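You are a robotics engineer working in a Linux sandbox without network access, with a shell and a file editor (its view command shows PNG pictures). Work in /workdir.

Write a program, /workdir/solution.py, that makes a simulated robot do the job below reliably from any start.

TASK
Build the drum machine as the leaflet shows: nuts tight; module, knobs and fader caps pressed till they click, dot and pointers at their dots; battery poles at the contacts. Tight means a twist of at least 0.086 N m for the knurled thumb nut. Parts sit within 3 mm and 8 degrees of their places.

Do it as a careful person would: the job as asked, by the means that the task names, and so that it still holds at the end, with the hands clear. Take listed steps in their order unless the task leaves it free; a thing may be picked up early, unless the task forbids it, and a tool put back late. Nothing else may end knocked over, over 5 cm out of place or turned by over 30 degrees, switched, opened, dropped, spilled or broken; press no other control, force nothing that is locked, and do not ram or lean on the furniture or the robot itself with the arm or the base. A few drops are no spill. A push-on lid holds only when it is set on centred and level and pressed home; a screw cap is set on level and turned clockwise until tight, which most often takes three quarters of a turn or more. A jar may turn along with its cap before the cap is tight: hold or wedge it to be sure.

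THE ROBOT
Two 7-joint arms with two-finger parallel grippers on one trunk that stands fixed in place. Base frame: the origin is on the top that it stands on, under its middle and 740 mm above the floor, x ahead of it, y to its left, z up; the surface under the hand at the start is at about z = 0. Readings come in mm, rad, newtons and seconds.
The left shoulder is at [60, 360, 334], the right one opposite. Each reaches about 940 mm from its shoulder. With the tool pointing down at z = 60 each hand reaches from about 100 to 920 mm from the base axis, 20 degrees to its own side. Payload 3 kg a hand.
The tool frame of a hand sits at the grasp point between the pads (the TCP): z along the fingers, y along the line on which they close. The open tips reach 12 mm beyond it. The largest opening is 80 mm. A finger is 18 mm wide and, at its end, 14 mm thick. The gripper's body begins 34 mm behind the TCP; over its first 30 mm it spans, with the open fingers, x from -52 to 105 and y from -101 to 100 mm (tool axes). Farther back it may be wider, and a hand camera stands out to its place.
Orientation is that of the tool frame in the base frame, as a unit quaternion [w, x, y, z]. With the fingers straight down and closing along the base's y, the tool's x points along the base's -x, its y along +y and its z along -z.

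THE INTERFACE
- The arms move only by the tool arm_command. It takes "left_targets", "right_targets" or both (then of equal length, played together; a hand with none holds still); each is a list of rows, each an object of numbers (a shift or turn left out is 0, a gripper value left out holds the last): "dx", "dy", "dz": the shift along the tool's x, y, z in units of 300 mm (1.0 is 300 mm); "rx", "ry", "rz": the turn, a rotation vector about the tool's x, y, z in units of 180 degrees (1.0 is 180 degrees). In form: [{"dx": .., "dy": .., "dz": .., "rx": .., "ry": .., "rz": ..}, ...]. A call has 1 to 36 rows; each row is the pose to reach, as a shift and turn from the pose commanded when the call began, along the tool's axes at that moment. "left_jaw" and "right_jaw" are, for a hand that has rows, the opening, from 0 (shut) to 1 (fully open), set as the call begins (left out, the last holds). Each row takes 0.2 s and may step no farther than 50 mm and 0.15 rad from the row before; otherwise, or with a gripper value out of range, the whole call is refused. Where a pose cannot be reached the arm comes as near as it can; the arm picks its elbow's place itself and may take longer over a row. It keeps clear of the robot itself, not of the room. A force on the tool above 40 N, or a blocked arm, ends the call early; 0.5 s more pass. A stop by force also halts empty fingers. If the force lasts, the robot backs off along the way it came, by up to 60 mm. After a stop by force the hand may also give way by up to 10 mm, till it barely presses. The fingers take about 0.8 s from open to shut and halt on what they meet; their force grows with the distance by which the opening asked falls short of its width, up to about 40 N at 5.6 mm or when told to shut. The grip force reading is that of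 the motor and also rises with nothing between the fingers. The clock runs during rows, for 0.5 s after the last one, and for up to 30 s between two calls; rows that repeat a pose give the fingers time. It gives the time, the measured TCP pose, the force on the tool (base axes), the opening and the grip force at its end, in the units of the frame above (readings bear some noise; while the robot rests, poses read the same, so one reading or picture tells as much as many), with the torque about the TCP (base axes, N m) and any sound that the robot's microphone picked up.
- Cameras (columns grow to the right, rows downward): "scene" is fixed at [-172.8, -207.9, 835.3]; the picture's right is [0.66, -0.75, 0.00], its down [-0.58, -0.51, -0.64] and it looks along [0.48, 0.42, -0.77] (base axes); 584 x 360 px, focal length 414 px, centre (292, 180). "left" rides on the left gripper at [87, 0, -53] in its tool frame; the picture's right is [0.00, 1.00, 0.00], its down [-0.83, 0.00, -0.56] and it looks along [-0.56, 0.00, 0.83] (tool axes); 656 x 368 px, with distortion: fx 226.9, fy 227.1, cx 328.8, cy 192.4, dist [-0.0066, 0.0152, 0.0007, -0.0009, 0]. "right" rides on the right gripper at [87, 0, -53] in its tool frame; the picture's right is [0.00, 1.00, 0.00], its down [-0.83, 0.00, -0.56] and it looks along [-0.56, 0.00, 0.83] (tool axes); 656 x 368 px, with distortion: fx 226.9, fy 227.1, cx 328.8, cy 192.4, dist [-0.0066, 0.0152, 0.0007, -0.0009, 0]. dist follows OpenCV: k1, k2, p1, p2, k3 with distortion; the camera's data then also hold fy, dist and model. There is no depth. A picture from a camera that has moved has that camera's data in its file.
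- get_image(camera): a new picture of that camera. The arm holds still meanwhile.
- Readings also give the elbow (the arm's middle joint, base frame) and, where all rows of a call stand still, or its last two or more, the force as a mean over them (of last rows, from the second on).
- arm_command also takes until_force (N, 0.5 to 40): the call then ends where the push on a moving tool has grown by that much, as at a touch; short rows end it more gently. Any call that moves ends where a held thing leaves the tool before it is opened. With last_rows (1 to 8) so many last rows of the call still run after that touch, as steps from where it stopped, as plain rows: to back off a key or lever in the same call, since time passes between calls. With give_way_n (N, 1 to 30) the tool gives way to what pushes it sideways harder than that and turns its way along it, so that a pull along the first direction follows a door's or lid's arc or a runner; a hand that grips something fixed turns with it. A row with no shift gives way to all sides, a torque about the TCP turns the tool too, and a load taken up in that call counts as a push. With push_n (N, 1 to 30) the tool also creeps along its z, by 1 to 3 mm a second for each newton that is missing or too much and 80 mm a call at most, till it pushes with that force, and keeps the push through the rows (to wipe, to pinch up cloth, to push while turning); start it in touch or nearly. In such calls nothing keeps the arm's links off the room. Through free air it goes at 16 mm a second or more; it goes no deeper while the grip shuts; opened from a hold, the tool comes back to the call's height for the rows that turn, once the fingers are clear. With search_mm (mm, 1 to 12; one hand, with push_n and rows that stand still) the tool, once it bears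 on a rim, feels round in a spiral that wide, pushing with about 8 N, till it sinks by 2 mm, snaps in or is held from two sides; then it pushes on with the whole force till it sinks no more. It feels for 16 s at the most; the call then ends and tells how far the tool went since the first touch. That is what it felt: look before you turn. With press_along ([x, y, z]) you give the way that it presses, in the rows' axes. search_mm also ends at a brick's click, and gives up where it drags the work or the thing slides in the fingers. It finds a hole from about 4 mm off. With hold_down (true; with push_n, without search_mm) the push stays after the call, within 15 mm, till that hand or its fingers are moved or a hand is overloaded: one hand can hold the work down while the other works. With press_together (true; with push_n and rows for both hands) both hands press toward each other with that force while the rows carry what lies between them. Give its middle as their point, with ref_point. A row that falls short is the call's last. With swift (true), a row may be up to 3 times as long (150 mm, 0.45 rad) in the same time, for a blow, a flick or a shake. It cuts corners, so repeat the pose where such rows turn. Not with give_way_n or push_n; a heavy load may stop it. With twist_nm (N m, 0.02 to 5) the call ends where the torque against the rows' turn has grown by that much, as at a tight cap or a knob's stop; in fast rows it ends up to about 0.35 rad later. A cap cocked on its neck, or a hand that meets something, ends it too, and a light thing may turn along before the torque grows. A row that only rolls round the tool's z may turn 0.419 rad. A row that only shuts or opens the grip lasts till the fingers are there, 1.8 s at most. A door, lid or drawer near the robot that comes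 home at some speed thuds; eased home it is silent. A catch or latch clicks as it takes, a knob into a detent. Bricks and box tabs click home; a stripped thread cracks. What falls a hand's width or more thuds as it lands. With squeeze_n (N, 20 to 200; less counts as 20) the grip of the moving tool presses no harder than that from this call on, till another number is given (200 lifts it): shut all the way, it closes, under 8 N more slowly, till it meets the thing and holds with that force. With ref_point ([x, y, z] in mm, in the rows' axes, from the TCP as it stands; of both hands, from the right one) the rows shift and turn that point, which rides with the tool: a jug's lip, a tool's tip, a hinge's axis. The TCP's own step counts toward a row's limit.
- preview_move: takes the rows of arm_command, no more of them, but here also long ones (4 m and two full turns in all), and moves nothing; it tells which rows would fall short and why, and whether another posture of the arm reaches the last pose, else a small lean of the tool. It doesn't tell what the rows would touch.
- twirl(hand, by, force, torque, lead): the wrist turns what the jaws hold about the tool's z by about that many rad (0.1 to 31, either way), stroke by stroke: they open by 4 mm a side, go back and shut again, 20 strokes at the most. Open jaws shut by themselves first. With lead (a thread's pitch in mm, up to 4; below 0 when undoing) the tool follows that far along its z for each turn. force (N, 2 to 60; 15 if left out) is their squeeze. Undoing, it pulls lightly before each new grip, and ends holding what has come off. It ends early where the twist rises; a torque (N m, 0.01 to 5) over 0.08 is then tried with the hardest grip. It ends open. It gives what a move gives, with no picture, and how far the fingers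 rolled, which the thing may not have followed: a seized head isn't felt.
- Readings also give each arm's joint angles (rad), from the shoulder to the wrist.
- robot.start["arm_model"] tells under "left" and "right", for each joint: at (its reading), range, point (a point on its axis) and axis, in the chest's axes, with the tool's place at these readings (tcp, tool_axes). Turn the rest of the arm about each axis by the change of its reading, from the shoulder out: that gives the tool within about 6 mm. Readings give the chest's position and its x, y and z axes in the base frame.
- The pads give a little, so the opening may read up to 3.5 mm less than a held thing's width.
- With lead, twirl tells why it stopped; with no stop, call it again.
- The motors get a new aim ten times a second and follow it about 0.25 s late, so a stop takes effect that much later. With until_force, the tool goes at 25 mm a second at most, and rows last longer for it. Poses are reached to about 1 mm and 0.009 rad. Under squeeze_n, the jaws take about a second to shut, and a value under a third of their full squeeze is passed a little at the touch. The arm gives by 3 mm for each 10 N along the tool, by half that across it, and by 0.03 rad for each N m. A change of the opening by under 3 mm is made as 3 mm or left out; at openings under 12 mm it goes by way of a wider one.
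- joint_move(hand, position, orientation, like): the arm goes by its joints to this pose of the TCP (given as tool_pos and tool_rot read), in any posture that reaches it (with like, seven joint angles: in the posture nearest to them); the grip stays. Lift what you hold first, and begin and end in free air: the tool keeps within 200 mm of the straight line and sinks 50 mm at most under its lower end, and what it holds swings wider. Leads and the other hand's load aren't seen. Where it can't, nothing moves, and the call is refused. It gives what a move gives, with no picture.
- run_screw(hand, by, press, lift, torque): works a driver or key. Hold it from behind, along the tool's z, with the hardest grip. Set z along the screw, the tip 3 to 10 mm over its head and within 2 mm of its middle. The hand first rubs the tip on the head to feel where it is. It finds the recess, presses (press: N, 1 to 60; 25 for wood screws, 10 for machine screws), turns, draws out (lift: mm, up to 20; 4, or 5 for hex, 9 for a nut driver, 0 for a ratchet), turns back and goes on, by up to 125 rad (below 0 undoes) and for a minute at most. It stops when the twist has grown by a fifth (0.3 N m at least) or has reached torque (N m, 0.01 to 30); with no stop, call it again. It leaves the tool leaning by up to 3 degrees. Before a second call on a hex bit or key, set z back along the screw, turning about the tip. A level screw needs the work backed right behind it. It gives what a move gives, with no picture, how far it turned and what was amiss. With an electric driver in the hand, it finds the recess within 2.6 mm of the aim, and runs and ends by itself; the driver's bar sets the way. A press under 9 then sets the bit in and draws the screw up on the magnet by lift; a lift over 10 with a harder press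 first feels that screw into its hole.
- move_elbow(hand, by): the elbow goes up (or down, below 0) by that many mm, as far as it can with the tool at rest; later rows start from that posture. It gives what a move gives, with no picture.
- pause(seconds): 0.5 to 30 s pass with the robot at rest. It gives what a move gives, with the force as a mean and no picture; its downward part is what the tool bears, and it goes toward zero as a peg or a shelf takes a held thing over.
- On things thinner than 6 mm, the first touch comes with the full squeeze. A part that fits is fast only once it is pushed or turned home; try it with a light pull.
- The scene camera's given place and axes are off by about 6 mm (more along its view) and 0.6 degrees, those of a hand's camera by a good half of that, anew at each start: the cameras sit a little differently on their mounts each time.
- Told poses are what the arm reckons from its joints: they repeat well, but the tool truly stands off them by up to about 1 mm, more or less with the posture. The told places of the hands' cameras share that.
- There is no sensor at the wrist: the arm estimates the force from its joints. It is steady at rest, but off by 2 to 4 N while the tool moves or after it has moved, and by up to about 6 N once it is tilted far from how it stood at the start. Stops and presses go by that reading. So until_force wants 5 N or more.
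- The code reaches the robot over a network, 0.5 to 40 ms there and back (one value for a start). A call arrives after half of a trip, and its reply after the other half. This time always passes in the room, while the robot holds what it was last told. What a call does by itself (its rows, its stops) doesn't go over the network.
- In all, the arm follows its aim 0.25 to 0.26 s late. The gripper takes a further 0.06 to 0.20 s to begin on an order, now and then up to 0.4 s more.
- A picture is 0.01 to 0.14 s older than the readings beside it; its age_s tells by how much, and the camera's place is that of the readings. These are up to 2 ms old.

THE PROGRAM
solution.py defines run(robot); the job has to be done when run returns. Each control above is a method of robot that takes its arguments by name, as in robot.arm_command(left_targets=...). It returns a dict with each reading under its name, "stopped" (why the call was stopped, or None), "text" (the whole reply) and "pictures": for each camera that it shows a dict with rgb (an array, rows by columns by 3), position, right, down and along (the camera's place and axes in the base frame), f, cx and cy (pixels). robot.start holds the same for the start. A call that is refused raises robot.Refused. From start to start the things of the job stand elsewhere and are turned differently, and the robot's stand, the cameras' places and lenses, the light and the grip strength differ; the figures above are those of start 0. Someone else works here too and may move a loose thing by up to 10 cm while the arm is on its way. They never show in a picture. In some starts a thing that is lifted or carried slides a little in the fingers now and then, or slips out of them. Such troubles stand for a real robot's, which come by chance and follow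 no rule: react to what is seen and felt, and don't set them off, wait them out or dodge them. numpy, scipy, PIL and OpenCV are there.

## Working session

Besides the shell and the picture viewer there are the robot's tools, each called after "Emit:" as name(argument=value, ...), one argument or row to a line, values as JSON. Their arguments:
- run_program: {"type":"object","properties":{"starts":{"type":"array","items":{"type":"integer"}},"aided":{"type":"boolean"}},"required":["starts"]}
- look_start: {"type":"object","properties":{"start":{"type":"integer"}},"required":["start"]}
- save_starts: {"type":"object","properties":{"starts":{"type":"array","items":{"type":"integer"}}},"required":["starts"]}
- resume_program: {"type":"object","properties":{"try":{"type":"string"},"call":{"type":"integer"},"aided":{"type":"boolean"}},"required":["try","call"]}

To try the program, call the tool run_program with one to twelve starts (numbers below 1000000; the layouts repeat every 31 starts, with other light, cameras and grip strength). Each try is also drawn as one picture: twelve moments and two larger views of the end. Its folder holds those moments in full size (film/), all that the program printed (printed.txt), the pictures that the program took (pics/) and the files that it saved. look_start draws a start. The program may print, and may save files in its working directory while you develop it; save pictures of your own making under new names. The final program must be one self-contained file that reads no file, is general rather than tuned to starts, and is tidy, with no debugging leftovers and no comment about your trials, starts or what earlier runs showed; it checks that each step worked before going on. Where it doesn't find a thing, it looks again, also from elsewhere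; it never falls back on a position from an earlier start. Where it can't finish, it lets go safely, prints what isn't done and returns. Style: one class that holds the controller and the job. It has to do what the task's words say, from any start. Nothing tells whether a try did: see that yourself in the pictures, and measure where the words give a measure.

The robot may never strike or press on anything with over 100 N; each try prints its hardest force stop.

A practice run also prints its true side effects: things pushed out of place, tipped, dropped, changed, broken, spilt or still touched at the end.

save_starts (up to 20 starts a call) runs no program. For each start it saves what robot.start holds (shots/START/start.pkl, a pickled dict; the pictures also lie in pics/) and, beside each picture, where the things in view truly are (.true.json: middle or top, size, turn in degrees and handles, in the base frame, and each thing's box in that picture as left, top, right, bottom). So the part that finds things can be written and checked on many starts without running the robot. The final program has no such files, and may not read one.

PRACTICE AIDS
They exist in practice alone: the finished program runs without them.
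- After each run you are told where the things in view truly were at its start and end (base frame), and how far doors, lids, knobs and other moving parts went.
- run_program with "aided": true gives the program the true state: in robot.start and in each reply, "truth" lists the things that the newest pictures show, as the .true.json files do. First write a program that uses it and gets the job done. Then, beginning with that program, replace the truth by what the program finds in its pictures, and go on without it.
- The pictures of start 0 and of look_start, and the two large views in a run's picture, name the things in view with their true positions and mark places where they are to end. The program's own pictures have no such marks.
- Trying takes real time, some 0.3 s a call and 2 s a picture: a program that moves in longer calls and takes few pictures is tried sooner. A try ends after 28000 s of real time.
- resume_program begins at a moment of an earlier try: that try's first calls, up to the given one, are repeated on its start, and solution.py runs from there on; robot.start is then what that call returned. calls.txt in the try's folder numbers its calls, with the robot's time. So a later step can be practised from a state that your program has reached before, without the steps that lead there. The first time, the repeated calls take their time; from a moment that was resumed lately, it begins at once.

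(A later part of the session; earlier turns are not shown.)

```bash
cd /workdir; cat src/48_find.py src/50_survey.py
```

```text
    # ------------------------------------------------------------------ finding things

    def _tint(self, view):
        """Adds to a view how its pixels differ from the table: in red, in blue and in brightness.

        The three are logarithms, and the first two, taken against green, give hue and saturation.
        """
        if hasattr(view, "tint"):
            return view
        logs = np.log(view.rgb + 6)
        tint = np.dstack([logs[..., 0] - logs[..., 1], logs[..., 2] - logs[..., 1], logs.mean(2)])
        if view.camera not in self.table_tint:
            counts, reds, blues = np.histogram2d(tint[..., 0].ravel(), tint[..., 1].ravel(), 40,
                                                 [(-0.35, 0.02), (-0.6, -0.1)])
            red, blue = np.unravel_index(ndimage.gaussian_filter(counts, 1.5).argmax(), counts.shape)
            like = np.hypot(tint[..., 0] - reds[red], tint[..., 1] - blues[blue]) < 0.07
            self.table_tint[view.camera] = np.median(tint[like], 0)
        view.tint = tint - self.table_tint[view.camera]
        view.saturation = np.hypot(view.tint[..., 0], view.tint[..., 1])
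        view.hue = np.degrees(np.arctan2(view.tint[..., 1], view.tint[..., 0]))
        view.fingers = self._finger_mask(view)
        view.table = (view.saturation < 0.09) & (np.abs(view.tint[..., 2] + 0.3) < 0.9) & ~view.fingers
        view.table = cv2.medianBlur(view.table.astype(np.uint8), 3) > 0
        if view.table.mean() > 0.1:
            view.tint[..., 2] -= np.median(view.tint[view.table, 2])
        return view

    def _coloured(self, view, colour):
        if colour == "black":
            return (view.saturation < 0.3) & (view.tint[..., 2] < -0.25) & ~view.table & ~view.fingers
        low, high, least = COLOURS[colour]
        mask = ((view.hue - low) % 360 < high - low) & (view.saturation > least) & ~view.fingers
        return mask & ~self._coloured(view, "red") if colour == "orange" else mask

    def _blobs(self, view, colour):
        """The patches of a colour, each with its convex outline and the share of table around it."""
        size = int(np.clip(2 * view.focal[0] / view.centre[2], 1, 4))
        kernel = cv2.getStructuringElement(cv2.MORPH_ELLIPSE, (2 * size + 1,) * 2)
        mask = cv2.morphologyEx(self._coloured(view, colour).astype(np.uint8), cv2.MORPH_CLOSE, kernel)
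        mask = cv2.morphologyEx(mask, cv2.MORPH_OPEN, cv2.getStructuringElement(cv2.MORPH_CROSS, (3, 3)))
        for contour in cv2.findContours(mask, cv2.RETR_LIST, cv2.CHAIN_APPROX_SIMPLE)[0]:
            hull = cv2.convexHull(contour)[:, 0].astype(np.float32)
            area = cv2.contourArea(hull)
            if area > 14 and -cv2.contourArea(contour, oriented=True) > 0.6 * area:
                moments = cv2.moments(hull)
                middle = np.array([moments["m10"], moments["m01"]]) / moments["m00"]
                rim = self._along(np.c_[hull - middle, np.zeros(len(hull))], 2.0)[:, :2]
                rim += rim / np.linalg.norm(rim, axis=1, keepdims=True) * (2.5 + size)
                free = self._lookup(view.table, middle + rim, False).mean()
                yield SimpleNamespace(hull=hull, area=area, middle=middle, free=free)

    def _match(self, view, blob, kind, level=0.0):
        """The pose in which a part that stands at some level covers a patch best, and how well."""
        corners = np.vstack([self._corners(solid) for solid in COLOURED.get(kind, SOLIDS[kind])])
        inside = corners.mean(0)
        place = self._backproject(view, blob.middle, level + inside[2])
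        best = 0.0, None
        for yaw in range(0, SYMMETRY[kind] or 1, 6):
            pose = self._pose(yaw=yaw)
            pose[:3, 3] = place - pose[:3, :3] @ inside
            hull = cv2.convexHull(self._project(view, self._apply(pose, corners)).astype(np.float32))
            area = cv2.contourArea(hull)
            if not 0.35 < blob.area / max(area, 1) < 2.2:
                break
            common = cv2.intersectConvexConvex(hull, blob.hull)[0]
            best = max(best, (common / (area + blob.area - common), pose), key=lambda pair: pair[0])
        if best[1] is None or kind not in MARKS:
            return best
        return best[0], self._faced(view, kind, best[1], inside)

    def _faced(self, view, kind, pose, about=(0.0, 0.0, 0.0)):
        """The pose turned, among those that look alike, so that the part's mark is where it shows."""
        points, tint = MARKS[kind]
        poses = [pose @ self._pose(*about, yaw) @ self._pose(*-np.array(about))
                 for yaw in range(0, 360, SYMMETRY[kind] or 1)]
        pixels = self._project(view, np.array([self._apply(pose, points) for pose in poses]))
        shown = self._sample(view.tint, pixels).mean(1) @ tint
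        return poses[ndimage.gaussian_filter1d(shown, len(shown) / 72, mode="wrap").argmax()]

    def _sightings(self, view, sorts=STOCK):
        """The small parts that a view shows on the table."""
        self._tint(view)
        case = self._paint(view, self._hulls("case", self.case.pose, BULK))
        found = []
        for colour in sorted({colour for _, colour in sorts}):
            for blob in self._blobs(view, colour):
                if self._lookup(case, blob.middle, False):
                    continue
                for kind in [kind for kind, own in sorts if own == colour and blob.free > 0.3]:
                    cover, pose = self._match(view, blob, kind)
                    if cover > 0.45:
                        found.append(SimpleNamespace(kind=kind, colour=colour, pose=pose, view=view,
                                                     score=cover * min(1.0, 0.3 + blob.free)))
        return found

    def _parts_in(self, views, sorts=STOCK):
        """The small parts that several views agree on, the surest first."""
        sightings = sorted((seen for view in views for seen in self._sightings(view, sorts)),
                           key=lambda seen: -seen.score)
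        parts = []
        while sightings:
            part = sightings[0]
            same = [seen for seen in sightings if self._sort(seen) == self._sort(part) and self._apart(seen, part) < 16]
            sightings = [seen for seen in sightings if not any(seen is other for other in same)]
            weights = [seen.score * (seen.view.centre[2] / np.linalg.norm(seen.view.centre - seen.pose[:3, 3])) ** 4
                       for seen in same]
            place = np.average([seen.pose[:3, 3] for seen in same], 0, weights)
            part = SimpleNamespace(kind=part.kind, colour=part.colour, pose=same[np.argmax(weights)].pose.copy(),
                                   score=sum(seen.score for seen in same))
            part.pose[:3, 3] = place
            for view in views:
                pixel = self._project(view, place + [0, 0, 8])
                if not any(seen.view is view for seen in same) and not self._lookup(view.fingers, pixel, True):
                    part.score -= 0.6 if self._lookup(view.table, pixel, False) else 0.2
            parts.append(part)
        kept = []
        for part in sorted(parts, key=lambda part: -part.score - (part.kind == "battery")):
            if part.score > 0.3 and all(self._distance(other, part.pose[:3, 3]) > 6 for other in kept):
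                kept.append(part)
        return kept

    @staticmethod
    def _sort(part):
        return part.kind, part.colour

    @staticmethod
    def _apart(one, other):
        return np.linalg.norm(one.pose[:2, 3] - other.pose[:2, 3])

    def _grid(self, height):
        """The middles of the map's cells, at a height."""
        cells = np.moveaxis(np.indices(MAP_SHAPE), 0, -1) * MAP_CELL + MAP_CORNER
        return np.dstack([cells, np.full(MAP_SHAPE, height)])

    def _rectangles(self, views, length, width, height, count):
        """The poses in which a rectangle at some height best fills a gap in the table that views show."""
        grid = self._grid(height)
        pixels = [self._project(self._tint(view), grid) for view in views]
        table = np.any([self._lookup(view.table, at, False) for view, at in zip(views, pixels)], 0)
        seen = np.any([~self._lookup(view.fingers, at, True) for view, at in zip(views, pixels)], 0)
        filled = np.where(table, -1.0, seen).astype(np.float32)
        around = np.moveaxis(np.indices((71, 71)) - 35, 0, -1) * MAP_CELL
        yaws = np.arange(0, 180, 3)
        scores = []
        for yaw in yaws:
            out = (np.abs(around @ self._pose(yaw=yaw)[:2, :2]) - [length / 2, width / 2]).max(2)
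            kernel = np.where(out < -20, 0.15, np.clip(-out / 5, -1, 1) * (out < 15)).astype(np.float32)
            scores.append(cv2.filter2D(filled, -1, kernel / np.abs(kernel).sum()))
        best = np.max(scores, 0)
        peaks = np.argwhere((best == ndimage.maximum_filter(best, 9)) & (best > 0.3))
        peaks = sorted(map(tuple, peaks), key=lambda cell: -best[cell])[:count]
        return [self._pose(*grid[cell][:2], 0.0, yaws[np.argmax(scores, 0)[cell]]) for cell in peaks]

    def _find_large(self, kind, views):
        """The empty case or the loose plate: the best fit among the gaps of its size, or None."""
        length, width, height = (234.0, 186.0, 30.0) if kind == "case" else (208.0, 180.0, 3.0)
        fits = []
        for guess in self._rectangles(views, length, width, height, 4):
            showing = sorted(views, key=lambda view: -self._showing(view, guess))[:2]
            for view in showing:
                shots = self._case_shots(view) if kind == "case" else [self._part_shot(view, kind)]
                fits += [self._fit(shots, guess @ self._pose(yaw=yaw), ON_TABLE, (7, 5, 3, 2, 2)) for yaw in (0, 180)]
        best = max(fits, key=lambda fit: fit.share * fit.matched, default=None)
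        return best and best.share > 0.45 and SimpleNamespace(kind=kind, colour="cream", pose=best.pose, score=best.share)

    def _showing(self, view, pose):
        """How much of a large thing a view shows, and how squarely."""
        points = self._apply(pose, [(x, y, 20) for x in range(-100, 101, 40) for y in range(-80, 81, 40)])
        shown = ~self._lookup(self._tint(view).fingers, self._project(view, points), True)
        return shown.mean() ** 2 * view.centre[2] / np.linalg.norm(view.centre - pose[:3, 3])

    def _carve(self, views):
        """Takes out of the map all that lies on or above the lines of sight to the bare table."""
        for view in views:
            patches = ndimage.label(ndimage.binary_erosion(self._tint(view).table, np.ones((3, 3))))[0]
            bare = (patches > 0) & (np.bincount(patches.ravel())[patches] > 2500)
            cells = np.argwhere(self.solid)
            points = np.c_[cells[:, 1:] * MAP_CELL + MAP_CORNER, MAP_LEVELS[cells[:, 0]]]
            passed = self._lookup(bare, self._project(view, points), False) & (points[:, 2] < view.centre[2] - 30)
            self.solid[tuple(cells[passed].T)] = False
            self.solid = np.logical_and.accumulate(self.solid)
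        ground = self._grid(0.0)
        depths = np.flatnonzero((~self.solid[0]).sum(1) >= 12)
        self.wall = max(self.wall, ground[depths.max(initial=0), 0, 0])
        own = ground[..., 0] < 60
        for arm in self.arms.values():
            own |= np.linalg.norm(ground[..., :2] - arm.shoulder[:2], axis=2) < 100
        self.solid[:, own | (np.linalg.norm(ground, axis=2) < 90)] = False
        for thing in self._things():
            small = thing.kind in SYMMETRY
            covered = self._distance(thing, ground) < (14 if small else 22)
            if small and self.solid[MAP_LEVELS == 30][0][covered].sum() > (self._distance(thing, ground + [0, 0, 8]) < 3).sum():
                covered &= ~self.solid[MAP_LEVELS == 70][0]
            self.solid[:, covered] = False
        self._slope_leaflets(ground[..., 0])
        for level, solid in zip(self.distances, self.solid):
            level[:] = (cv2.distanceTransform((~solid).astype(np.uint8), cv2.DIST_L2, 5) - 0.5) * MAP_CELL


    def _slope_leaflets(self, depth):
        """Cuts the map back to the leaning faces of the leaflets, known by their long, straight feet."""
        before_wall = self.solid[0, depth[:, 0] < self.wall - 45]
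        fronts = depth[np.maximum(len(before_wall) - np.logical_and.accumulate(before_wall[::-1]).sum(0), 0), 0]
        places, counts = np.unique(fronts[(fronts > 300) & (fronts < self.wall - 100)], return_counts=True)
        if counts.max(initial=0) > 20:
            foot = places[counts.argmax()]
            along = ndimage.binary_closing(np.abs(fronts - foot) <= 15, np.ones(12))
            along = ndimage.binary_opening(along, np.ones(30))
            face = (depth - foot + 5) / np.tan(np.radians(LEAFLET_LEAN))
            self.solid[(MAP_LEVELS[:, None, None] > np.maximum(face - 5, 0)) & (depth > foot - 16) & along] = False
    # ------------------------------------------------------------------ survey

    def _rise(self):
        """Takes both hands from where they start to a height that clears all that stands about."""
        for hand in HANDS:
            x, _, z = self.aim[hand][:3, 3]
            self._line(hand, self._shifted(self.aim[hand], x=min(0, 590 - x), z=max(0, 370 - z)), rest=0)

    def _take_over(self, hand, point):
        """Gets the other arm out of the way of work at a point."""
        self._park(self._other(hand), point)

    def _survey(self):
        """Maps the room, finds the kit and calibrates both cameras."""
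        self._rise()
        views = []
        for hand in HANDS:
            self._take_over(hand, np.array([320.0, 60.0]))
            views += filter(None, [self._look(hand, x, y) for x, y in SURVEY_SPOTS[hand]])
        self.case = self._find_large("case", views)
        if not self.case:
            raise self.Trouble("the case is not to be seen")
        self._carve(views)
        for hand in reversed(HANDS):
            self._calibrate(hand, [view for view in views if view.camera == hand])
        self.loose = list(filter(None, [self._find_large("plate", views)]))
        for part in self._parts_in(views):
            if sum(self._sort(part) == self._sort(other) for other in self.loose) < STOCK[self._sort(part)]:
                self.loose.append(part)
        self.solid[:] = True
        self._carve(views)

    def _calibrate(self, hand, views):
        """Finds how a hand's camera sits on its mount, from several sides of the empty case."""
        self._take_over(hand, self.case.pose[:3, 3])
        views = [view for view in views if self._showing(view, self.case.pose) > 0.4]
        goals = []
        for yaw in range(0, 360, 45):
            for x, y in [(0, 0), (60, 0), (-60, 0), (0, 50), (0, -50)]:
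                goal = self._reach(hand, [self.case.pose @ self._down(x, y, 115, yaw)], near=self._joints(hand))
                if goal:
                    goal.cost += np.hypot(x, y) / 100
                    goals.append(goal)
        for _ in range(2):
            goal = self._cheapest(goals)
            if not goal:
                raise self.Trouble(f"the {hand} camera cannot get over the case")
            self._travel(goal)
            self._settle(hand)
            views.append(self._snap(hand))
            for other in goals:
                other.cost += 3 * (1 + goal.pose[:3, 0] @ other.pose[:3, 0])
        shots = [self._case_shots(view)[1] for view in views]
        rough = self._fit(shots[:-2] or shots, self.case.pose, ON_TABLE, (7, 5, 3, 2), np.zeros(6))
        fit = self._fit(shots, rough.pose, ON_TABLE, (12, 8, 6, 4, 3, 2, 2), rough.mount)
        if fit.share < 0.5:
            raise self.Trouble(f"the {hand} camera's pictures of the case do not agree")
        self.case.pose, self.mount[hand] = fit.pose, fit.mount

    def _settle(self, hand):
        self._play(hand, [self.aim[hand]])
```

```bash
cd /workdir; cat src/55_plan.py src/60_watch.py
```

```text
    # ------------------------------------------------------------------ plans

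    def _grip(self, kind, yaw, lean=0.0):
        """A tool pose on a part, in the part's frame."""
        height = HANDLING[kind].tips + 5 * np.cos(np.radians(lean)) + 9 * abs(np.sin(np.radians(lean)))
        middle = HANDLE if kind == "plate" else (0.0, 0.0)
        return self._down(*middle, height, yaw, lean) @ self._pose(z=5 - TIP)

    @staticmethod
    def _span(kind, grip):
        """The width of a part between the fingers."""
        length, width = SOLIDS[kind][kind == "plate"][:2]
        return np.abs(grip[:2, 1]) @ [length, width] if width else length

    def _dip(self, hand, pose, foot, opening, ignore, near=None):
        """The goal from which a hand goes straight down to a pose, where its part's foot is that high."""
        for top in (CARRY_HEIGHT, LOW_CARRY_HEIGHT):
            poses = [self._raised(pose, share * (top - foot)) for share in (0.0, 0.5, 1.0)]
            goal = self._reach(hand, poses, opening, ignore=ignore, near=near,
                               other_joints=self._rest_posture(self._other(hand), pose[:3, 3]))
            if goal or np.linalg.norm(pose[:2, 3] - self.arms[hand].shoulder[:2]) > 300:
                return goal
        return None

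    def _raised(self, pose, height):
        """A tool pose drawn up by some height, and back a little if the tool leans."""
        return self._shifted(pose, *(-height * pose[:2, 2]), height)

    def _picks(self, hand, part, yaws, leans=(0,), ignore=()):
        """The ways in which a hand can take a part."""
        picks = []
        for yaw, lean in product(yaws, leans):
            grip = self._grip(part.kind, yaw, lean)
            opening = self._span(part.kind, grip) + 2 * GRIP_ROOM
            pick = self._dip(hand, part.pose @ grip, part.pose[2, 3], opening, [part, *ignore], self._joints(hand))
            if pick:
                askew = 2.0 * bool(SYMMETRY.get(part.kind) and yaw % 90)
                vars(pick).update(part=part, yaw=yaw, lean=lean, grip=grip, opening=opening,
                                  cost=pick.cost + abs(lean) / 15 + askew)
                picks.append(pick)
        return picks

    def _seatings(self, hand, step):
        """The ways in which a hand can bring a part to a step's seat: the one that it holds, or any."""
        way, held = HANDLING[step.kind], self.held[hand]
        beside = step.kind == "pad" and any(
            other.seat[1:] == step.seat[1:] and abs(other.seat[0] - step.seat[0]) < 50 for other in self.done)
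        if held:
            grips = [self._pose(yaw=turn) @ np.linalg.inv(held.pose) for turn in range(0, 360, way.turn)]
        else:
            grips = [self._grip(step.kind, yaw) for yaw in way.grips]
        seatings = []
        for grip in grips:
            if beside and abs(grip[0, 1]) > 0.5:
                continue
            seating = self._dip(hand, self._seat(step) @ grip, step.seat[2], self._span(step.kind, grip) + way.free,
                                [self.case], self._joints(hand) if held else None)
            if seating and step.kind == "nut":
                back, on = self._stroke(hand, seating.joints, self._rest_posture(self._other(hand), seating.pose[:3, 3]))
                seating.cost += 400 / (back + on) - on / 400 if back + on >= 60 and on >= 30 else np.inf
            if seating and np.isfinite(seating.cost):
                seating.grip, seating.yaw = grip, round(self._yaw(grip))
                seatings.append(seating)
        return seatings

    def _stroke(self, hand, joints, other_joints=None):
        """By how many degrees a hand in some posture can roll anticlockwise and clockwise."""
        rolls = np.arange(-260, 261, 5)
        sweep = joints + np.outer(np.radians(rolls), np.eye(7)[6])
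        middles, radii = self._spheres(hand, sweep, 30.0)
        limits = self.arms[hand].limits[6]
        clear = ((self._robot_gap(hand, middles, radii, other_joints) > ROBOT_GAP + 4)
                 & (self._room_gap(middles, radii, [self.case]) > 8)
                 & (np.abs(sweep[:, 6] - limits.mean()) < np.ptp(limits) / 2 - 0.6))
        stretches = ndimage.label(clear | (rolls == 0))[0]
        window = rolls[stretches == stretches[rolls == 0]]
        return -window[0], window[-1]

    def _plan(self, parts, step, seatings, ignore=()):
        """The cheapest way to take one of some parts straight to a step's seat, or None."""
        way = HANDLING[step.kind]
        return self._cheapest(
            SimpleNamespace(pick=pick, seating=seating, spot=None,
                            cost=pick.cost + seating.cost + 0.3 * np.abs(pick.joints - seating.joints).sum()
                            + (hand in self.parked) - getattr(part, "measured", False))
            for hand in HANDS if seatings[hand] for part in parts
            for pick in self._picks(hand, part, way.grips, ignore=ignore)
            for seating in seatings[hand] if (seating.yaw - pick.yaw) % way.turn == 0)

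    def _spots(self, part, yaw, hands):
        """Free places on the table for a part, the handiest first for some hands."""
        places = np.array(list(product(range(140, 560, 20), range(-600, 701, 20), [0.0])))
        outline = self._outline(part.kind, self._pose(yaw=yaw)) * [1, 1, 0]
        points = places[:, None] + np.vstack([outline, outline / 2, outline[:1] * 0]) + [0, 0, 3]
        radii = np.zeros(points.shape[1])
        bases = np.vstack([self._base_spheres(hand) for hand in HANDS])
        room = np.minimum(self._room_gap(points, radii, [part]), self._gap(points, radii, bases))
        cost = np.linalg.norm(places - part.pose[:3, 3], axis=1) - 3 * np.minimum(room, 60)
        for hand in HANDS:
            reach = np.linalg.norm(places[:, :2] - self.arms[hand].shoulder[:2], axis=1)
            cost += 3 * np.maximum(320 - reach, (reach - 730) * (hand in hands)).clip(0)
        cost += 3 * np.maximum(220 - np.linalg.norm(places, axis=1), 0)
        cost[room < (8 if part.kind == "plate" else 28)] = np.inf
        return [self._pose(*places[index], yaw) for index in np.argsort(cost)[:30:5] if np.isfinite(cost[index])]

    def _relay_plan(self, parts, step, seatings):
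        """A way to set one of some parts down where it can be taken straight to a step's seat, or None."""
        yaws = range(0, 360, 30 if step.kind in ("nut", "knob", "pad") else 90)
        picks = [pick for hand in HANDS for part in parts
                 for pick in self._picks(hand, part, yaws, (0, -15, 15, -28, 30, 48))]
        finisher = self._cheapest(seatings["left"] + seatings["right"]).hand
        for pick, turn in product(sorted(picks, key=lambda pick: pick.cost)[:5], (0, 30, -30, 90, -90, 180)):
            relays = []
            for spot in self._spots(pick.part, self._yaw(pick.part.pose) + turn, (pick.hand, finisher)):
                drop = self._dip(pick.hand, spot @ pick.grip, 0.0, pick.opening, [pick.part], pick.joints)
                plan = drop and self._plan([SimpleNamespace(kind=step.kind, pose=spot)], step, seatings, [pick.part])
                if plan:
                    relays.append(SimpleNamespace(pick=pick, drop=drop, spot=spot, cost=drop.cost + plan.cost
                                                  + 0.3 * np.abs(drop.joints - pick.joints).sum()))
            if relays:
                return self._cheapest(relays)
        return None

    # ------------------------------------------------------------------ keeping track

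    def _missing(self, sort):
        """How many parts of a sort are not accounted for."""
        known = self.loose + self.done + [held.thing for held in self.held.values() if held]
        return STOCK.get(sort, 1) - sum(self._sort(thing) == sort for thing in known)

    def _update(self, view):
        """Brings the small parts' places up to date with a picture: someone may have moved one."""
        def plain(part):
            pixel = self._project(view, part.pose[:3, 3] + [0, 0, 8])
            steep = np.linalg.norm(view.centre - part.pose[:3, 3]) < 2 * view.centre[2]
            return steep and not self._lookup(view.fingers, pixel, True)

        seen = list(filter(plain, self._parts_in([view])))
        for part in [part for part in self.loose if part.kind != "plate" and plain(part)]:
            same = [other for other in seen if self._sort(other) == self._sort(part) and self._apart(other, part) < 16]
            seen = [other for other in seen if self._distance(part, other.pose[:3, 3]) > 6
                    and not any(other is one for one in same)]
            if same and self._apart(same[0], part) > 3:
                part.pose, part.measured = self._alike(part.kind, same[0].pose, part.pose), False
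            elif not same and self._lookup(view.table, self._project(view, part.pose[:3, 3] + [0, 0, 8]), False):
                self._forget(part)
        self.loose += [part for part in seen if part.score > 0.6 and self._missing(self._sort(part)) > -1
                       and self._missing(self._sort(part)) + sum(self._sort(other) == self._sort(part) for other in self.loose)]

    def _forget(self, part):
        self.loose = [other for other in self.loose if other is not part]

    def _alike(self, kind, pose, like):
        """Of the poses that are all one for a kind of part, the one turned most like another."""
        turn = HANDLING[kind].turn if kind != "nut" else 1e-3
        return pose @ self._pose(yaw=turn * np.round((self._yaw(like) - self._yaw(pose)) / turn))

    def _outlined(self, view, kind, pose, reaches):
        """Fits the outline of a part that stands on the table, and turns the part by its mark."""
        freedoms = ON_TABLE if SYMMETRY.get(kind, 1) else ON_TABLE[:2]
        shots = [self._part_shot(view, kind)]
        fit = self._fit(shots, pose, freedoms, reaches)
        if kind in MARKS:
            faced = self._faced(self._tint(view), kind, fit.pose, (*SOLIDS[kind][0][4:6], 0.0))
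            fit = self._fit(shots, faced, freedoms, (2,))
        return fit

    def _measure(self, view, part):
        """Finds just how a part lies, or forgets it if it is not where it was thought to be."""
        fit = self._outlined(view, part.kind, part.pose, (7, 5, 3, 2))
        if fit.share < 0.5:
            self._forget(part)
            raise self.Trouble(f"the {part.colour} {part.kind} is no longer there")
        part.pose, part.measured = fit.pose, True

    def _track_case(self, view, hide=()):
        """Finds just how the case stands, for the hand that took a picture over it; gives how far it moved."""
        shots = self._case_shots(view, hide)
        fit = self._fit(shots, self.case.pose, ON_TABLE, (6, 4, 2, 2))
        if fit.share < 0.4:
            self._find_case(view.camera)
            return np.inf
        if any(step.kind == "plate" for step in self.done):
            fit = self._fit(shots[:1], fit.pose, ON_TABLE, (2, 2), stiffness=2.0)
        moved = np.abs(self._between(self.case.pose, fit.pose)).max()
        self.case.pose = fit.pose
        return moved

    def _find_case(self, hand):
        """Looks for the case from high above, near its last place."""
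        x, y = self.case.pose[:2, 3]
        for dx, dy in ((0, 0), (80, -80), (80, 80)):
            view = self._look(hand, x + dx, y + dy)
            case = view and self._find_large("case", [view])
            if case:
                self.case.pose = case.pose
                return
        raise self.Trouble("the case is not to be seen")

    def _search(self, sort, first=()):
        """Looks for a missing part of some sort: from some spots first, then all over the table."""
        spots = [*first, *((hand, *spot) for hand in sorted(HANDS, key=self.parked.__contains__)
                           for spot in SURVEY_SPOTS[hand])]
        for hand, *spot in spots:
            self._take_over(hand, np.array(spot))
            view = self._look(hand, *spot)
            if view and sort[0] == "plate":
                self.loose += filter(None, [self._find_large("plate", [view])])
            elif view:
                self._update(view)
            if self._missing(sort) <= 0:
                return
```

```bash
cd /workdir; cat src/65_handle.py src/70_job.py src/99_run.py; cat dev/full.py; cat build.sh lg.sh sm.sh
```

```text
    # ------------------------------------------------------------------ handling

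    def _view_from(self, goal):
        """Takes a hand to a goal and gives its camera's picture from there."""
        self._take_over(goal.hand, goal.pose[:3, 3])
        self._travel(goal)
        self._settle(goal.hand)
        return self._snap(goal.hand)

    def _hover(self, pick):
        """Brings a hand over a part and measures it; tells whether it can be taken as planned."""
        part, planned = pick.part, pick.part.pose
        view = self._view_from(pick)
        self._update(view)
        if not any(part is other for other in self.loose):
            return False
        self._measure(view, part)
        change = self._between(planned, part.pose)
        return (np.linalg.norm(change[:3]) < 20 and abs(change[5]) < 12
                and bool(self._picks(pick.hand, part, [pick.yaw], [pick.lean])))

    def _grasp(self, pick):
        """Takes a part from the table, finds how it sits in the fingers and lifts it."""
        hand, part = pick.hand, pick.part
        grip = part.pose @ pick.grip
        lift = pick.pose[2, 3] - grip[2, 3]
        self._line(hand, self._raised(grip, lift - 8), grip, opening=pick.opening, until_force=12)
        part.measured = False
        self.barred.append(pick)
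        self._expect_at(hand, grip)
        width = self._jaws(hand, 0, squeeze_n=200)
        boxy = SYMMETRY.get(part.kind) != 0
        pose = part.pose @ self._pose(yaw=pick.yaw - 90 * round(pick.yaw / 90) if boxy else 0)
        if abs(width + 1.2 - self._span(part.kind, np.linalg.inv(pose) @ grip)) > 2.5:
            raise self.Trouble(f"the fingers did not shut on the {part.kind}")
        self.barred.pop()
        tool = self._tool(hand)
        across = tool[:3, 1] * [1, 1, 0]
        middle = self._apply(pose, [*pick.grip[:2, 3] * (part.kind == "plate"), 0.0])
        pose = self._shifted(pose, *(across * (across @ (tool[:3, 3] - middle))))
        freedoms = [[across[1], -across[0], 0, 0, 0, 0]] if boxy else ON_TABLE[:2]
        fit = self._fit([self._held_shot(self._snap(hand), part.kind)], pose,
                        ON_TABLE if part.kind == "plate" else freedoms, (3, 2, 2), stiffness=0.5)
        part.pose = fit.pose if fit.share > 0.6 else pose
        self._forget(part)
        self.held[hand] = SimpleNamespace(thing=part, pose=np.linalg.inv(tool) @ part.pose, width=width)
        self._line(hand, self._raised(self.aim[hand], lift), rest=0)

    def _check_hold(self, view):
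        """Follows a part that has slid down or turned in the fingers."""
        held = self.held[view.camera]
        kind, pose = held.thing.kind, view.tool @ held.pose
        fit = self._fit([self._held_shot(view, kind)], pose, np.eye(6) if kind == "plate" else np.eye(6)[2],
                        (9, 6, 3, 2), stiffness=0.1)
        if fit.share > 0.6:
            pose = fit.pose
        if kind == "knob":
            pose = self._faced(self._tint(view), kind, pose)
        held.pose = np.linalg.inv(view.tool) @ pose

    def _let_go(self, hand, free):
        """Opens the fingers by so much and draws them straight up."""
        self.held[hand] = None
        self._jaws(hand, self.state[hand + "_width"] + free)
        self._draw_up(hand)

    def _draw_up(self, hand):
        self.aim[hand] = self._tool(hand)
        height = CARRY_HEIGHT + 22 - self.aim[hand][2, 3]
        if height > 5:
            self._line(hand, self._raised(self.aim[hand], max(height, 30)), rest=1)
            self.aim[hand] = self._tool(hand)

    def _set_down(self, hand, spots):
        """Stands what a hand holds on the table, at the first of some spots that it can reach."""
        held = self.held[hand]
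        for spot in spots:
            pose = spot @ np.linalg.inv(held.pose)
            goal = self._dip(hand, pose, 0.0, held.width + 10, (), self._joints(hand))
            if goal:
                self._update(self._view_from(goal))
                if self._dip(hand, pose, 0.0, held.width + 10, ()):
                    self._line(hand, self._raised(pose, 10), until_force=12, rest=0)
                    self._expect_at(hand, self._raised(pose, 10))
                    self._line(hand, self._raised(pose, -1), step=2.5, until_force=8)
                    held.thing.pose = spot
                    self.loose.append(held.thing)
                    return self._let_go(hand, 8.0)
        raise self.Trouble(f"there is no room to set the {held.thing.kind} down")

    def _put_aside(self, hand):
        held = self.held[hand]
        yaw = self._yaw(self._tool(hand) @ held.pose)
        self._set_down(hand, (spot for turn in (0, 45, -45, 90, -90) for spot in self._spots(held.thing, yaw + turn, [hand])))

    def _foot(self, hand):
        """The height of the foot of what a hand holds."""
        return (self._tool(hand) @ self.held[hand].pose)[2, 3]

    def _insert(self, hand, step, grip):
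        """Lowers the part in a hand onto its seat, feeling for the way in if it bears on a rim."""
        way = HANDLING[step.kind]
        pose = self._seat(step) @ grip
        over = self._shifted(pose, z=way.entry + 4 - step.seat[2])
        self._line(hand, self._shifted(pose, z=self.aim[hand][2, 3] - pose[2, 3] - 2), over, until_force=12)
        self._expect_at(hand, over)
        if step.kind != "pad":
            self._align(hand, over)
        self._line(hand, self._shifted(self.aim[hand], z=way.rest - 0.7 - way.entry - 4), step=2.5, until_force=9)
        if self._foot(hand) > way.rest + 1.8 and step.kind not in ("pad", "plate"):
            self._play(hand, [self.aim[hand]] * 3, push_n=8, search_mm=3)
        if self._foot(hand) > way.rest + 1.8:
            raise self.Trouble(f"the {step.kind} does not go into its seat")

    def _press(self, hand, step):
        """Presses the part in a hand till it clicks."""
        clicks = self.clicks
        for more in (0, 6):
            self._play(hand, [self.aim[hand]] * 10, push_n=HANDLING[step.kind].push + more)
            if self.clicks > clicks:
                return
        raise self.Trouble(f"the {step.kind} does not click")

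    def _roll(self, hand, pose, opening, wait, **options):
        """Rolls a hand to a yaw about a vertical axis, both given as (x, y, z, yaw), once the jaws have had time."""
        start = self.aim[hand]
        *place, yaw, turn = pose
        count = int(np.ceil(abs(turn) / 23.5))
        end = self._down(*place, yaw)
        rows = [self._twisted(end, np.r_[0, 0, 0, 0, 0, turn * (row / count - 1)]) for row in range(1, count + 1)]
        self._play(hand, [start] * wait + rows, opening, **options)
        self._expect_at(hand, end)

    def _screw(self, hand, step):
        """Runs the nut in a hand down its stud in strokes of the wrist, and tightens it."""
        back, on = self._stroke(hand, self._joints(hand))
        nut = (self._tool(hand) @ self.held[hand].pose)[:3, 3]
        yaw = self._yaw(self.aim[hand])
        self._roll(hand, (*self.aim[hand][:3, 3], yaw - on, -on), None, 0)
        self.held[hand] = None
        axis = (*nut[:2], step.seat[2] + HANDLING["nut"].tips + TIP)
        opening = SOLIDS["nut"][0][0] + HANDLING["nut"].free
        self._jaws(hand, opening)
        self._line(hand, self._down(*axis, yaw - on), rest=0)
        run = on
        while run < FREE_RUN:
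            turn = min(back + on, max(FREE_RUN - run, 30))
            self._roll(hand, (*axis, yaw - on + turn, turn), opening, 1)
            self._roll(hand, (*axis, yaw - on, -turn), 0, 2, squeeze_n=20)
            if self.state[hand + "_width"] < 10:
                raise self.Trouble("the nut is not on its stud")
            run += turn
        turn = min(back + on, 150)
        while run < FREE_RUN + 1000:
            self._roll(hand, (*axis, yaw - on + turn, turn), opening, 1)
            self._call("twirl", hand=hand, by=np.radians(turn), torque=NUT_TORQUE, lead=PITCH)
            self.aim[hand] = self._tool(hand)
            if "torque asked" in self.state["text"]:
                return
            run += turn
        raise self.Trouble("the nut does not get tight")

    # ------------------------------------------------------------------ the job

    def _fetch(self, step):
        """Takes up a part for a step, in a grip that can bring it to its seat; gives the hand."""
        sort = self._sort(step)
        for _ in range(8):
            if not any(self._sort(part) == sort for part in self.loose):
                self._search(sort)
            parts = [part for part in self.loose if self._sort(part) == sort]
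            if not parts:
                raise self.Trouble(f"no {step.colour} {step.kind} is to be seen")
            seatings = {hand: self._seatings(hand, step) for hand in HANDS}
            plan = any(seatings.values()) and (self._plan(parts, step, seatings) or self._relay_plan(parts, step, seatings))
            if not plan:
                self.barred.clear()
                raise self.Trouble(f"neither hand can bring the {step.kind} to its seat")
            hand = plan.pick.hand
            if step.kind == "plate" and plan.spot is None and self.gauged != hand:
                if self._track_case(self._view_from(plan.seating)) > 10:
                    continue
                self.gauged = hand
            if self._hover(plan.pick):
                self._grasp(plan.pick)
                if plan.spot is None:
                    return hand
                self._set_down(hand, [plan.spot])
        raise self.Trouble(f"the {step.kind} is not where it is seen")

    def _deliver(self, hand, step):
        """Brings the part in a hand over its seat; gives the tool's pose on the part as it is to sit."""
        held = self.held[hand]
        for _ in range(3):
            seating = self._cheapest(self._seatings(hand, step))
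            if not seating:
                self._put_aside(hand)
                raise self.Trouble(f"the {step.kind} has to be taken anew")
            turn = seating.grip @ held.pose
            view = self._view_from(seating)
            self._check_hold(view)
            if step.kind == "plate" or self._track_case(view, self._hulls(step.kind, view.tool @ held.pose)) < 10:
                return turn @ np.linalg.inv(held.pose)
        raise self.Trouble("the case does not stay in its place")

    def _verify(self, hand, step):
        pass

    def _attempt(self, step):
        hand = next((hand for hand in HANDS if self.held[hand]), None) or self._fetch(step)
        self._insert(hand, step, self._deliver(hand, step))
        if HANDLING[step.kind].push:
            self._press(hand, step)
        if step.kind == "nut":
            self._screw(hand, step)
        self._let_go(hand, HANDLING[step.kind].free)
        self._verify(hand, step)

    def _recover(self):
        """Gets the hands up and free after some trouble, and looks for what has slipped out of them."""
        self.gauged = None
        for hand in HANDS:
            if not self.held[hand] and self._tool(hand)[2, 3] < CARRY_HEIGHT:
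                self.aim[hand] = self._tool(hand)
                self._jaws(hand, self.state[hand + "_width"] + 5)
            self._draw_up(hand)
        lost, self.lost = self.lost, None
        if lost:
            x, y = self._tool(lost.hand)[:2, 3]
            self._search(self._sort(lost.thing), [(lost.hand, x, y, 300.0)])

    def _complete(self, action, *arguments):
        """Tries something till it works, and recovers in between."""
        for attempt in range(ATTEMPTS):
            try:
                if attempt:
                    self._recover()
                return action(*arguments)
            except self.Trouble:
                if attempt == ATTEMPTS - 1:
                    raise

    def build(self):
        """Does the whole job, or as much of it as it can."""
        try:
            self._survey()
            for step in STEPS:
                self._complete(self._attempt, step)
                self.done.append(step)
                self.barred.clear()
        except self.Trouble as trouble:
            print(f"Stopped: {trouble}. Not done:", ", ".join(f"{step.colour} {step.kind}" for step in STEPS[len(self.done):]))
        for hand in HANDS:
            self._draw_up(hand)


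def run(robot):
    DrumMachineBuilder(robot).build()


class E(X):
    MAXTROUBLE = 9

    def _fit(self, shots, pose, freedoms, reaches, mount=None, **k):
        f = super()._fit(shots, pose, freedoms, reaches, mount, **k)
        if mount is not None: self.log('CAL', len(shots), self.show(f.pose), f.mount, f.matched, round(f.share, 2))
        elif not self.quiet: self.log('    fit', len(shots), len(freedoms), self.show(f.pose), 'd', self._between(pose, f.pose), f.matched, round(f.share, 2))
        return f
    quiet = False
    troubles = 0

    def _find_large(self, kind, views):
        self.quiet = True
        try: r = super()._find_large(kind, views)
        finally: self.quiet = False
        self.log('FOUND', kind, r and (self.show(r.pose), r.score))
        return r

    def _survey(self):
        self.tag = 'survey'
        super()._survey()
        self.logtruth('case')
        pickle.dump(dict(mount=self.mount, case=self.case, loose=self.loose, solid=self.solid, distances=self.distances.astype(np.float16), wall=self.wall, table_tint=self.table_tint), open('world.pkl', 'wb'))
        self.log('LOOSE', len(self.loose), [(p.kind, p.colour, round(float(p.score), 1)) for p in self.loose if p.score < 1.5 or p.colour == 'black'])

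    def _snap(self, camera):
        v = super()._snap(camera)
        k = self.pics[-1]; k.case = self.case and self.case.pose.copy(); k.done = len(self.done)
        k.held = self.held.get(camera) and (self.held[camera].thing.kind, self.held[camera].pose.copy())
        k.loose = [(p.kind, p.colour, p.pose.copy()) for p in self.loose]
        return v

    def guard(self, name, f, *a):
        try:
            return f(*a)
        except self.Trouble as e:
            self.log('TROUBLE', name, e, '@', [l.name for l in traceback.extract_tb(e.__traceback__)][2:]); self.troubles += 1
            if self.troubles > self.MAXTROUBLE: raise RuntimeError('too many troubles')
            raise

    def _attempt(self, step):
        self.log(f'STEP {len(self.done)} {step.kind} {step.colour} t{self.state["clock"]:.0f} real {time.time() - self.t0:.0f} call {self.ncall}')
        self.guard('attempt', super()._attempt, step)

    def _recover(self):
        self.tag = 'recover'
        if self.lost:
            self.log('SLIP', self.lost.thing.kind, 'from', self.lost.thing.pose[:2, 3], 'at', self._tool(self.lost.hand)[:3, 3])
            kind = self.lost.thing.kind
            self.guard('recover', super()._recover); self.logtruth(kind)
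        else:
            self.guard('recover', super()._recover)

    def _update(self, view):
        before = [(p, p.pose.copy()) for p in self.loose]
        super()._update(view)
        for p, pose in before:
            if not any(p is o for o in self.loose): self.log('GONE', p.kind, p.colour, pose[:2, 3])
            elif np.abs(pose - p.pose).max() > 6: self.log('MOVED', p.kind, p.colour, pose[:2, 3], p.pose[:2, 3])
        for p in self.loose:
            if not any(p is o for o, _ in before): self.log('NEW', p.kind, p.colour, p.pose[:2, 3], round(p.score, 2))

    def _hover(self, pick):
        self.tag = 'hover ' + pick.part.kind
        self.log('  HOVER', pick.hand, self.show(pick.part.pose), 'grip', pick.yaw, pick.lean, 'cost', round(pick.cost, 1))
        return super()._hover(pick)

    def _grasp(self, pick):
        self.tag = 'grasp ' + pick.part.kind
        super()._grasp(pick)
        self.log('  HELD', self.show(np.linalg.inv(self.held[pick.hand].pose)))

    def _deliver(self, hand, step):
        self.tag = 'seat ' + step.kind
        return super()._deliver(hand, step)

    def _set_down(self, hand, spots):
        self.tag = 'setdown'; self.log('RELAY', hand, self.held[hand].thing.kind)
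        return super()._set_down(hand, spots)

    def _align(self, hand, pose):
        super()._align(hand, pose); self.log('  ALIGNED', self._between(self._tool(hand), pose))

    def _insert(self, hand, step, grip):
        try: super()._insert(hand, step, grip)
        finally:
            if self.held[hand]: self.log('  INSERTED', step.kind, 'foot-rest', round(self._foot(hand) - HANDLING[step.kind].rest, 1), 'off', self._between(self._seat(step) @ grip, self._tool(hand)))

    def _verify(self, hand, step):
        self.tag = 'verify ' + step.kind
        self._snap(hand)
        seat = self._seat(step)[:2, 3]
        for t in self.truth or []:
            if 'case' in t['name'] or np.hypot(*(seat - t['centre'][:2])) < 15 and step.kind in t['name']:
                self.log('    TRUTH', t['name'], t['centre'], t['yaw'], t['tilt'], t['foot_top_z'])
        super()._verify(hand, step)


JOB = E
#!/bin/bash
# ./build.sh            -> final solution.py ; ./build.sh dev/x.py -> practice build with logging
cd /workdir
if [ -z "$1" ]; then cat src/[0-9]*.py > solution.py; else cat src/[0-9]*.py dev/base.py "$@" > solution.py; fi
cat src/[0-9]*.py > tmp/core.py
python3 -m py_compile solution.py && wc -l solution.py
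#!/bin/bash
# ./lg.sh RUN START : a run's log without joints/torques
d=$(ls -d /workdir/runs/$1_start${2:-*} | tail -1); echo $d
sed -E "s/ q\[[^]]*\]//; s/ T\[[^]]*\]//; s/'(left|right)_targets': /n/; s/'(left|right)_jaw'/jaw/; s/arm_c //; s/ r[0-9]+\.[0-9]//; s/; the commanded pose is now the measured one//g; s/'until_force'/uf/; s/ t0\.[0-4]//; s/ +/ /g; s/stopped: .*//; s/\[ /[/g" $d/log.txt
#!/bin/bash
# ./sm.sh RUN START.. : what went unusually in a run
r=$1; shift
for s in "$@"; do echo "== $s"; ./lg.sh $r $s | awk '/^STEP/{st=$2" "$3; if(st==last) next; last=st; n++; tm=$5} /TROUBLE|SLIP|RELAY|GONE|NEW|MOVED|REFUSED|Error|FOUND.*None|VERIFY.*BAD|out of reach|thud|crack|SEARCH/{print "["st"] "$0} /real time/{print "last step", st, tm, $0}' | cut -c1-${W:-170}; done
```

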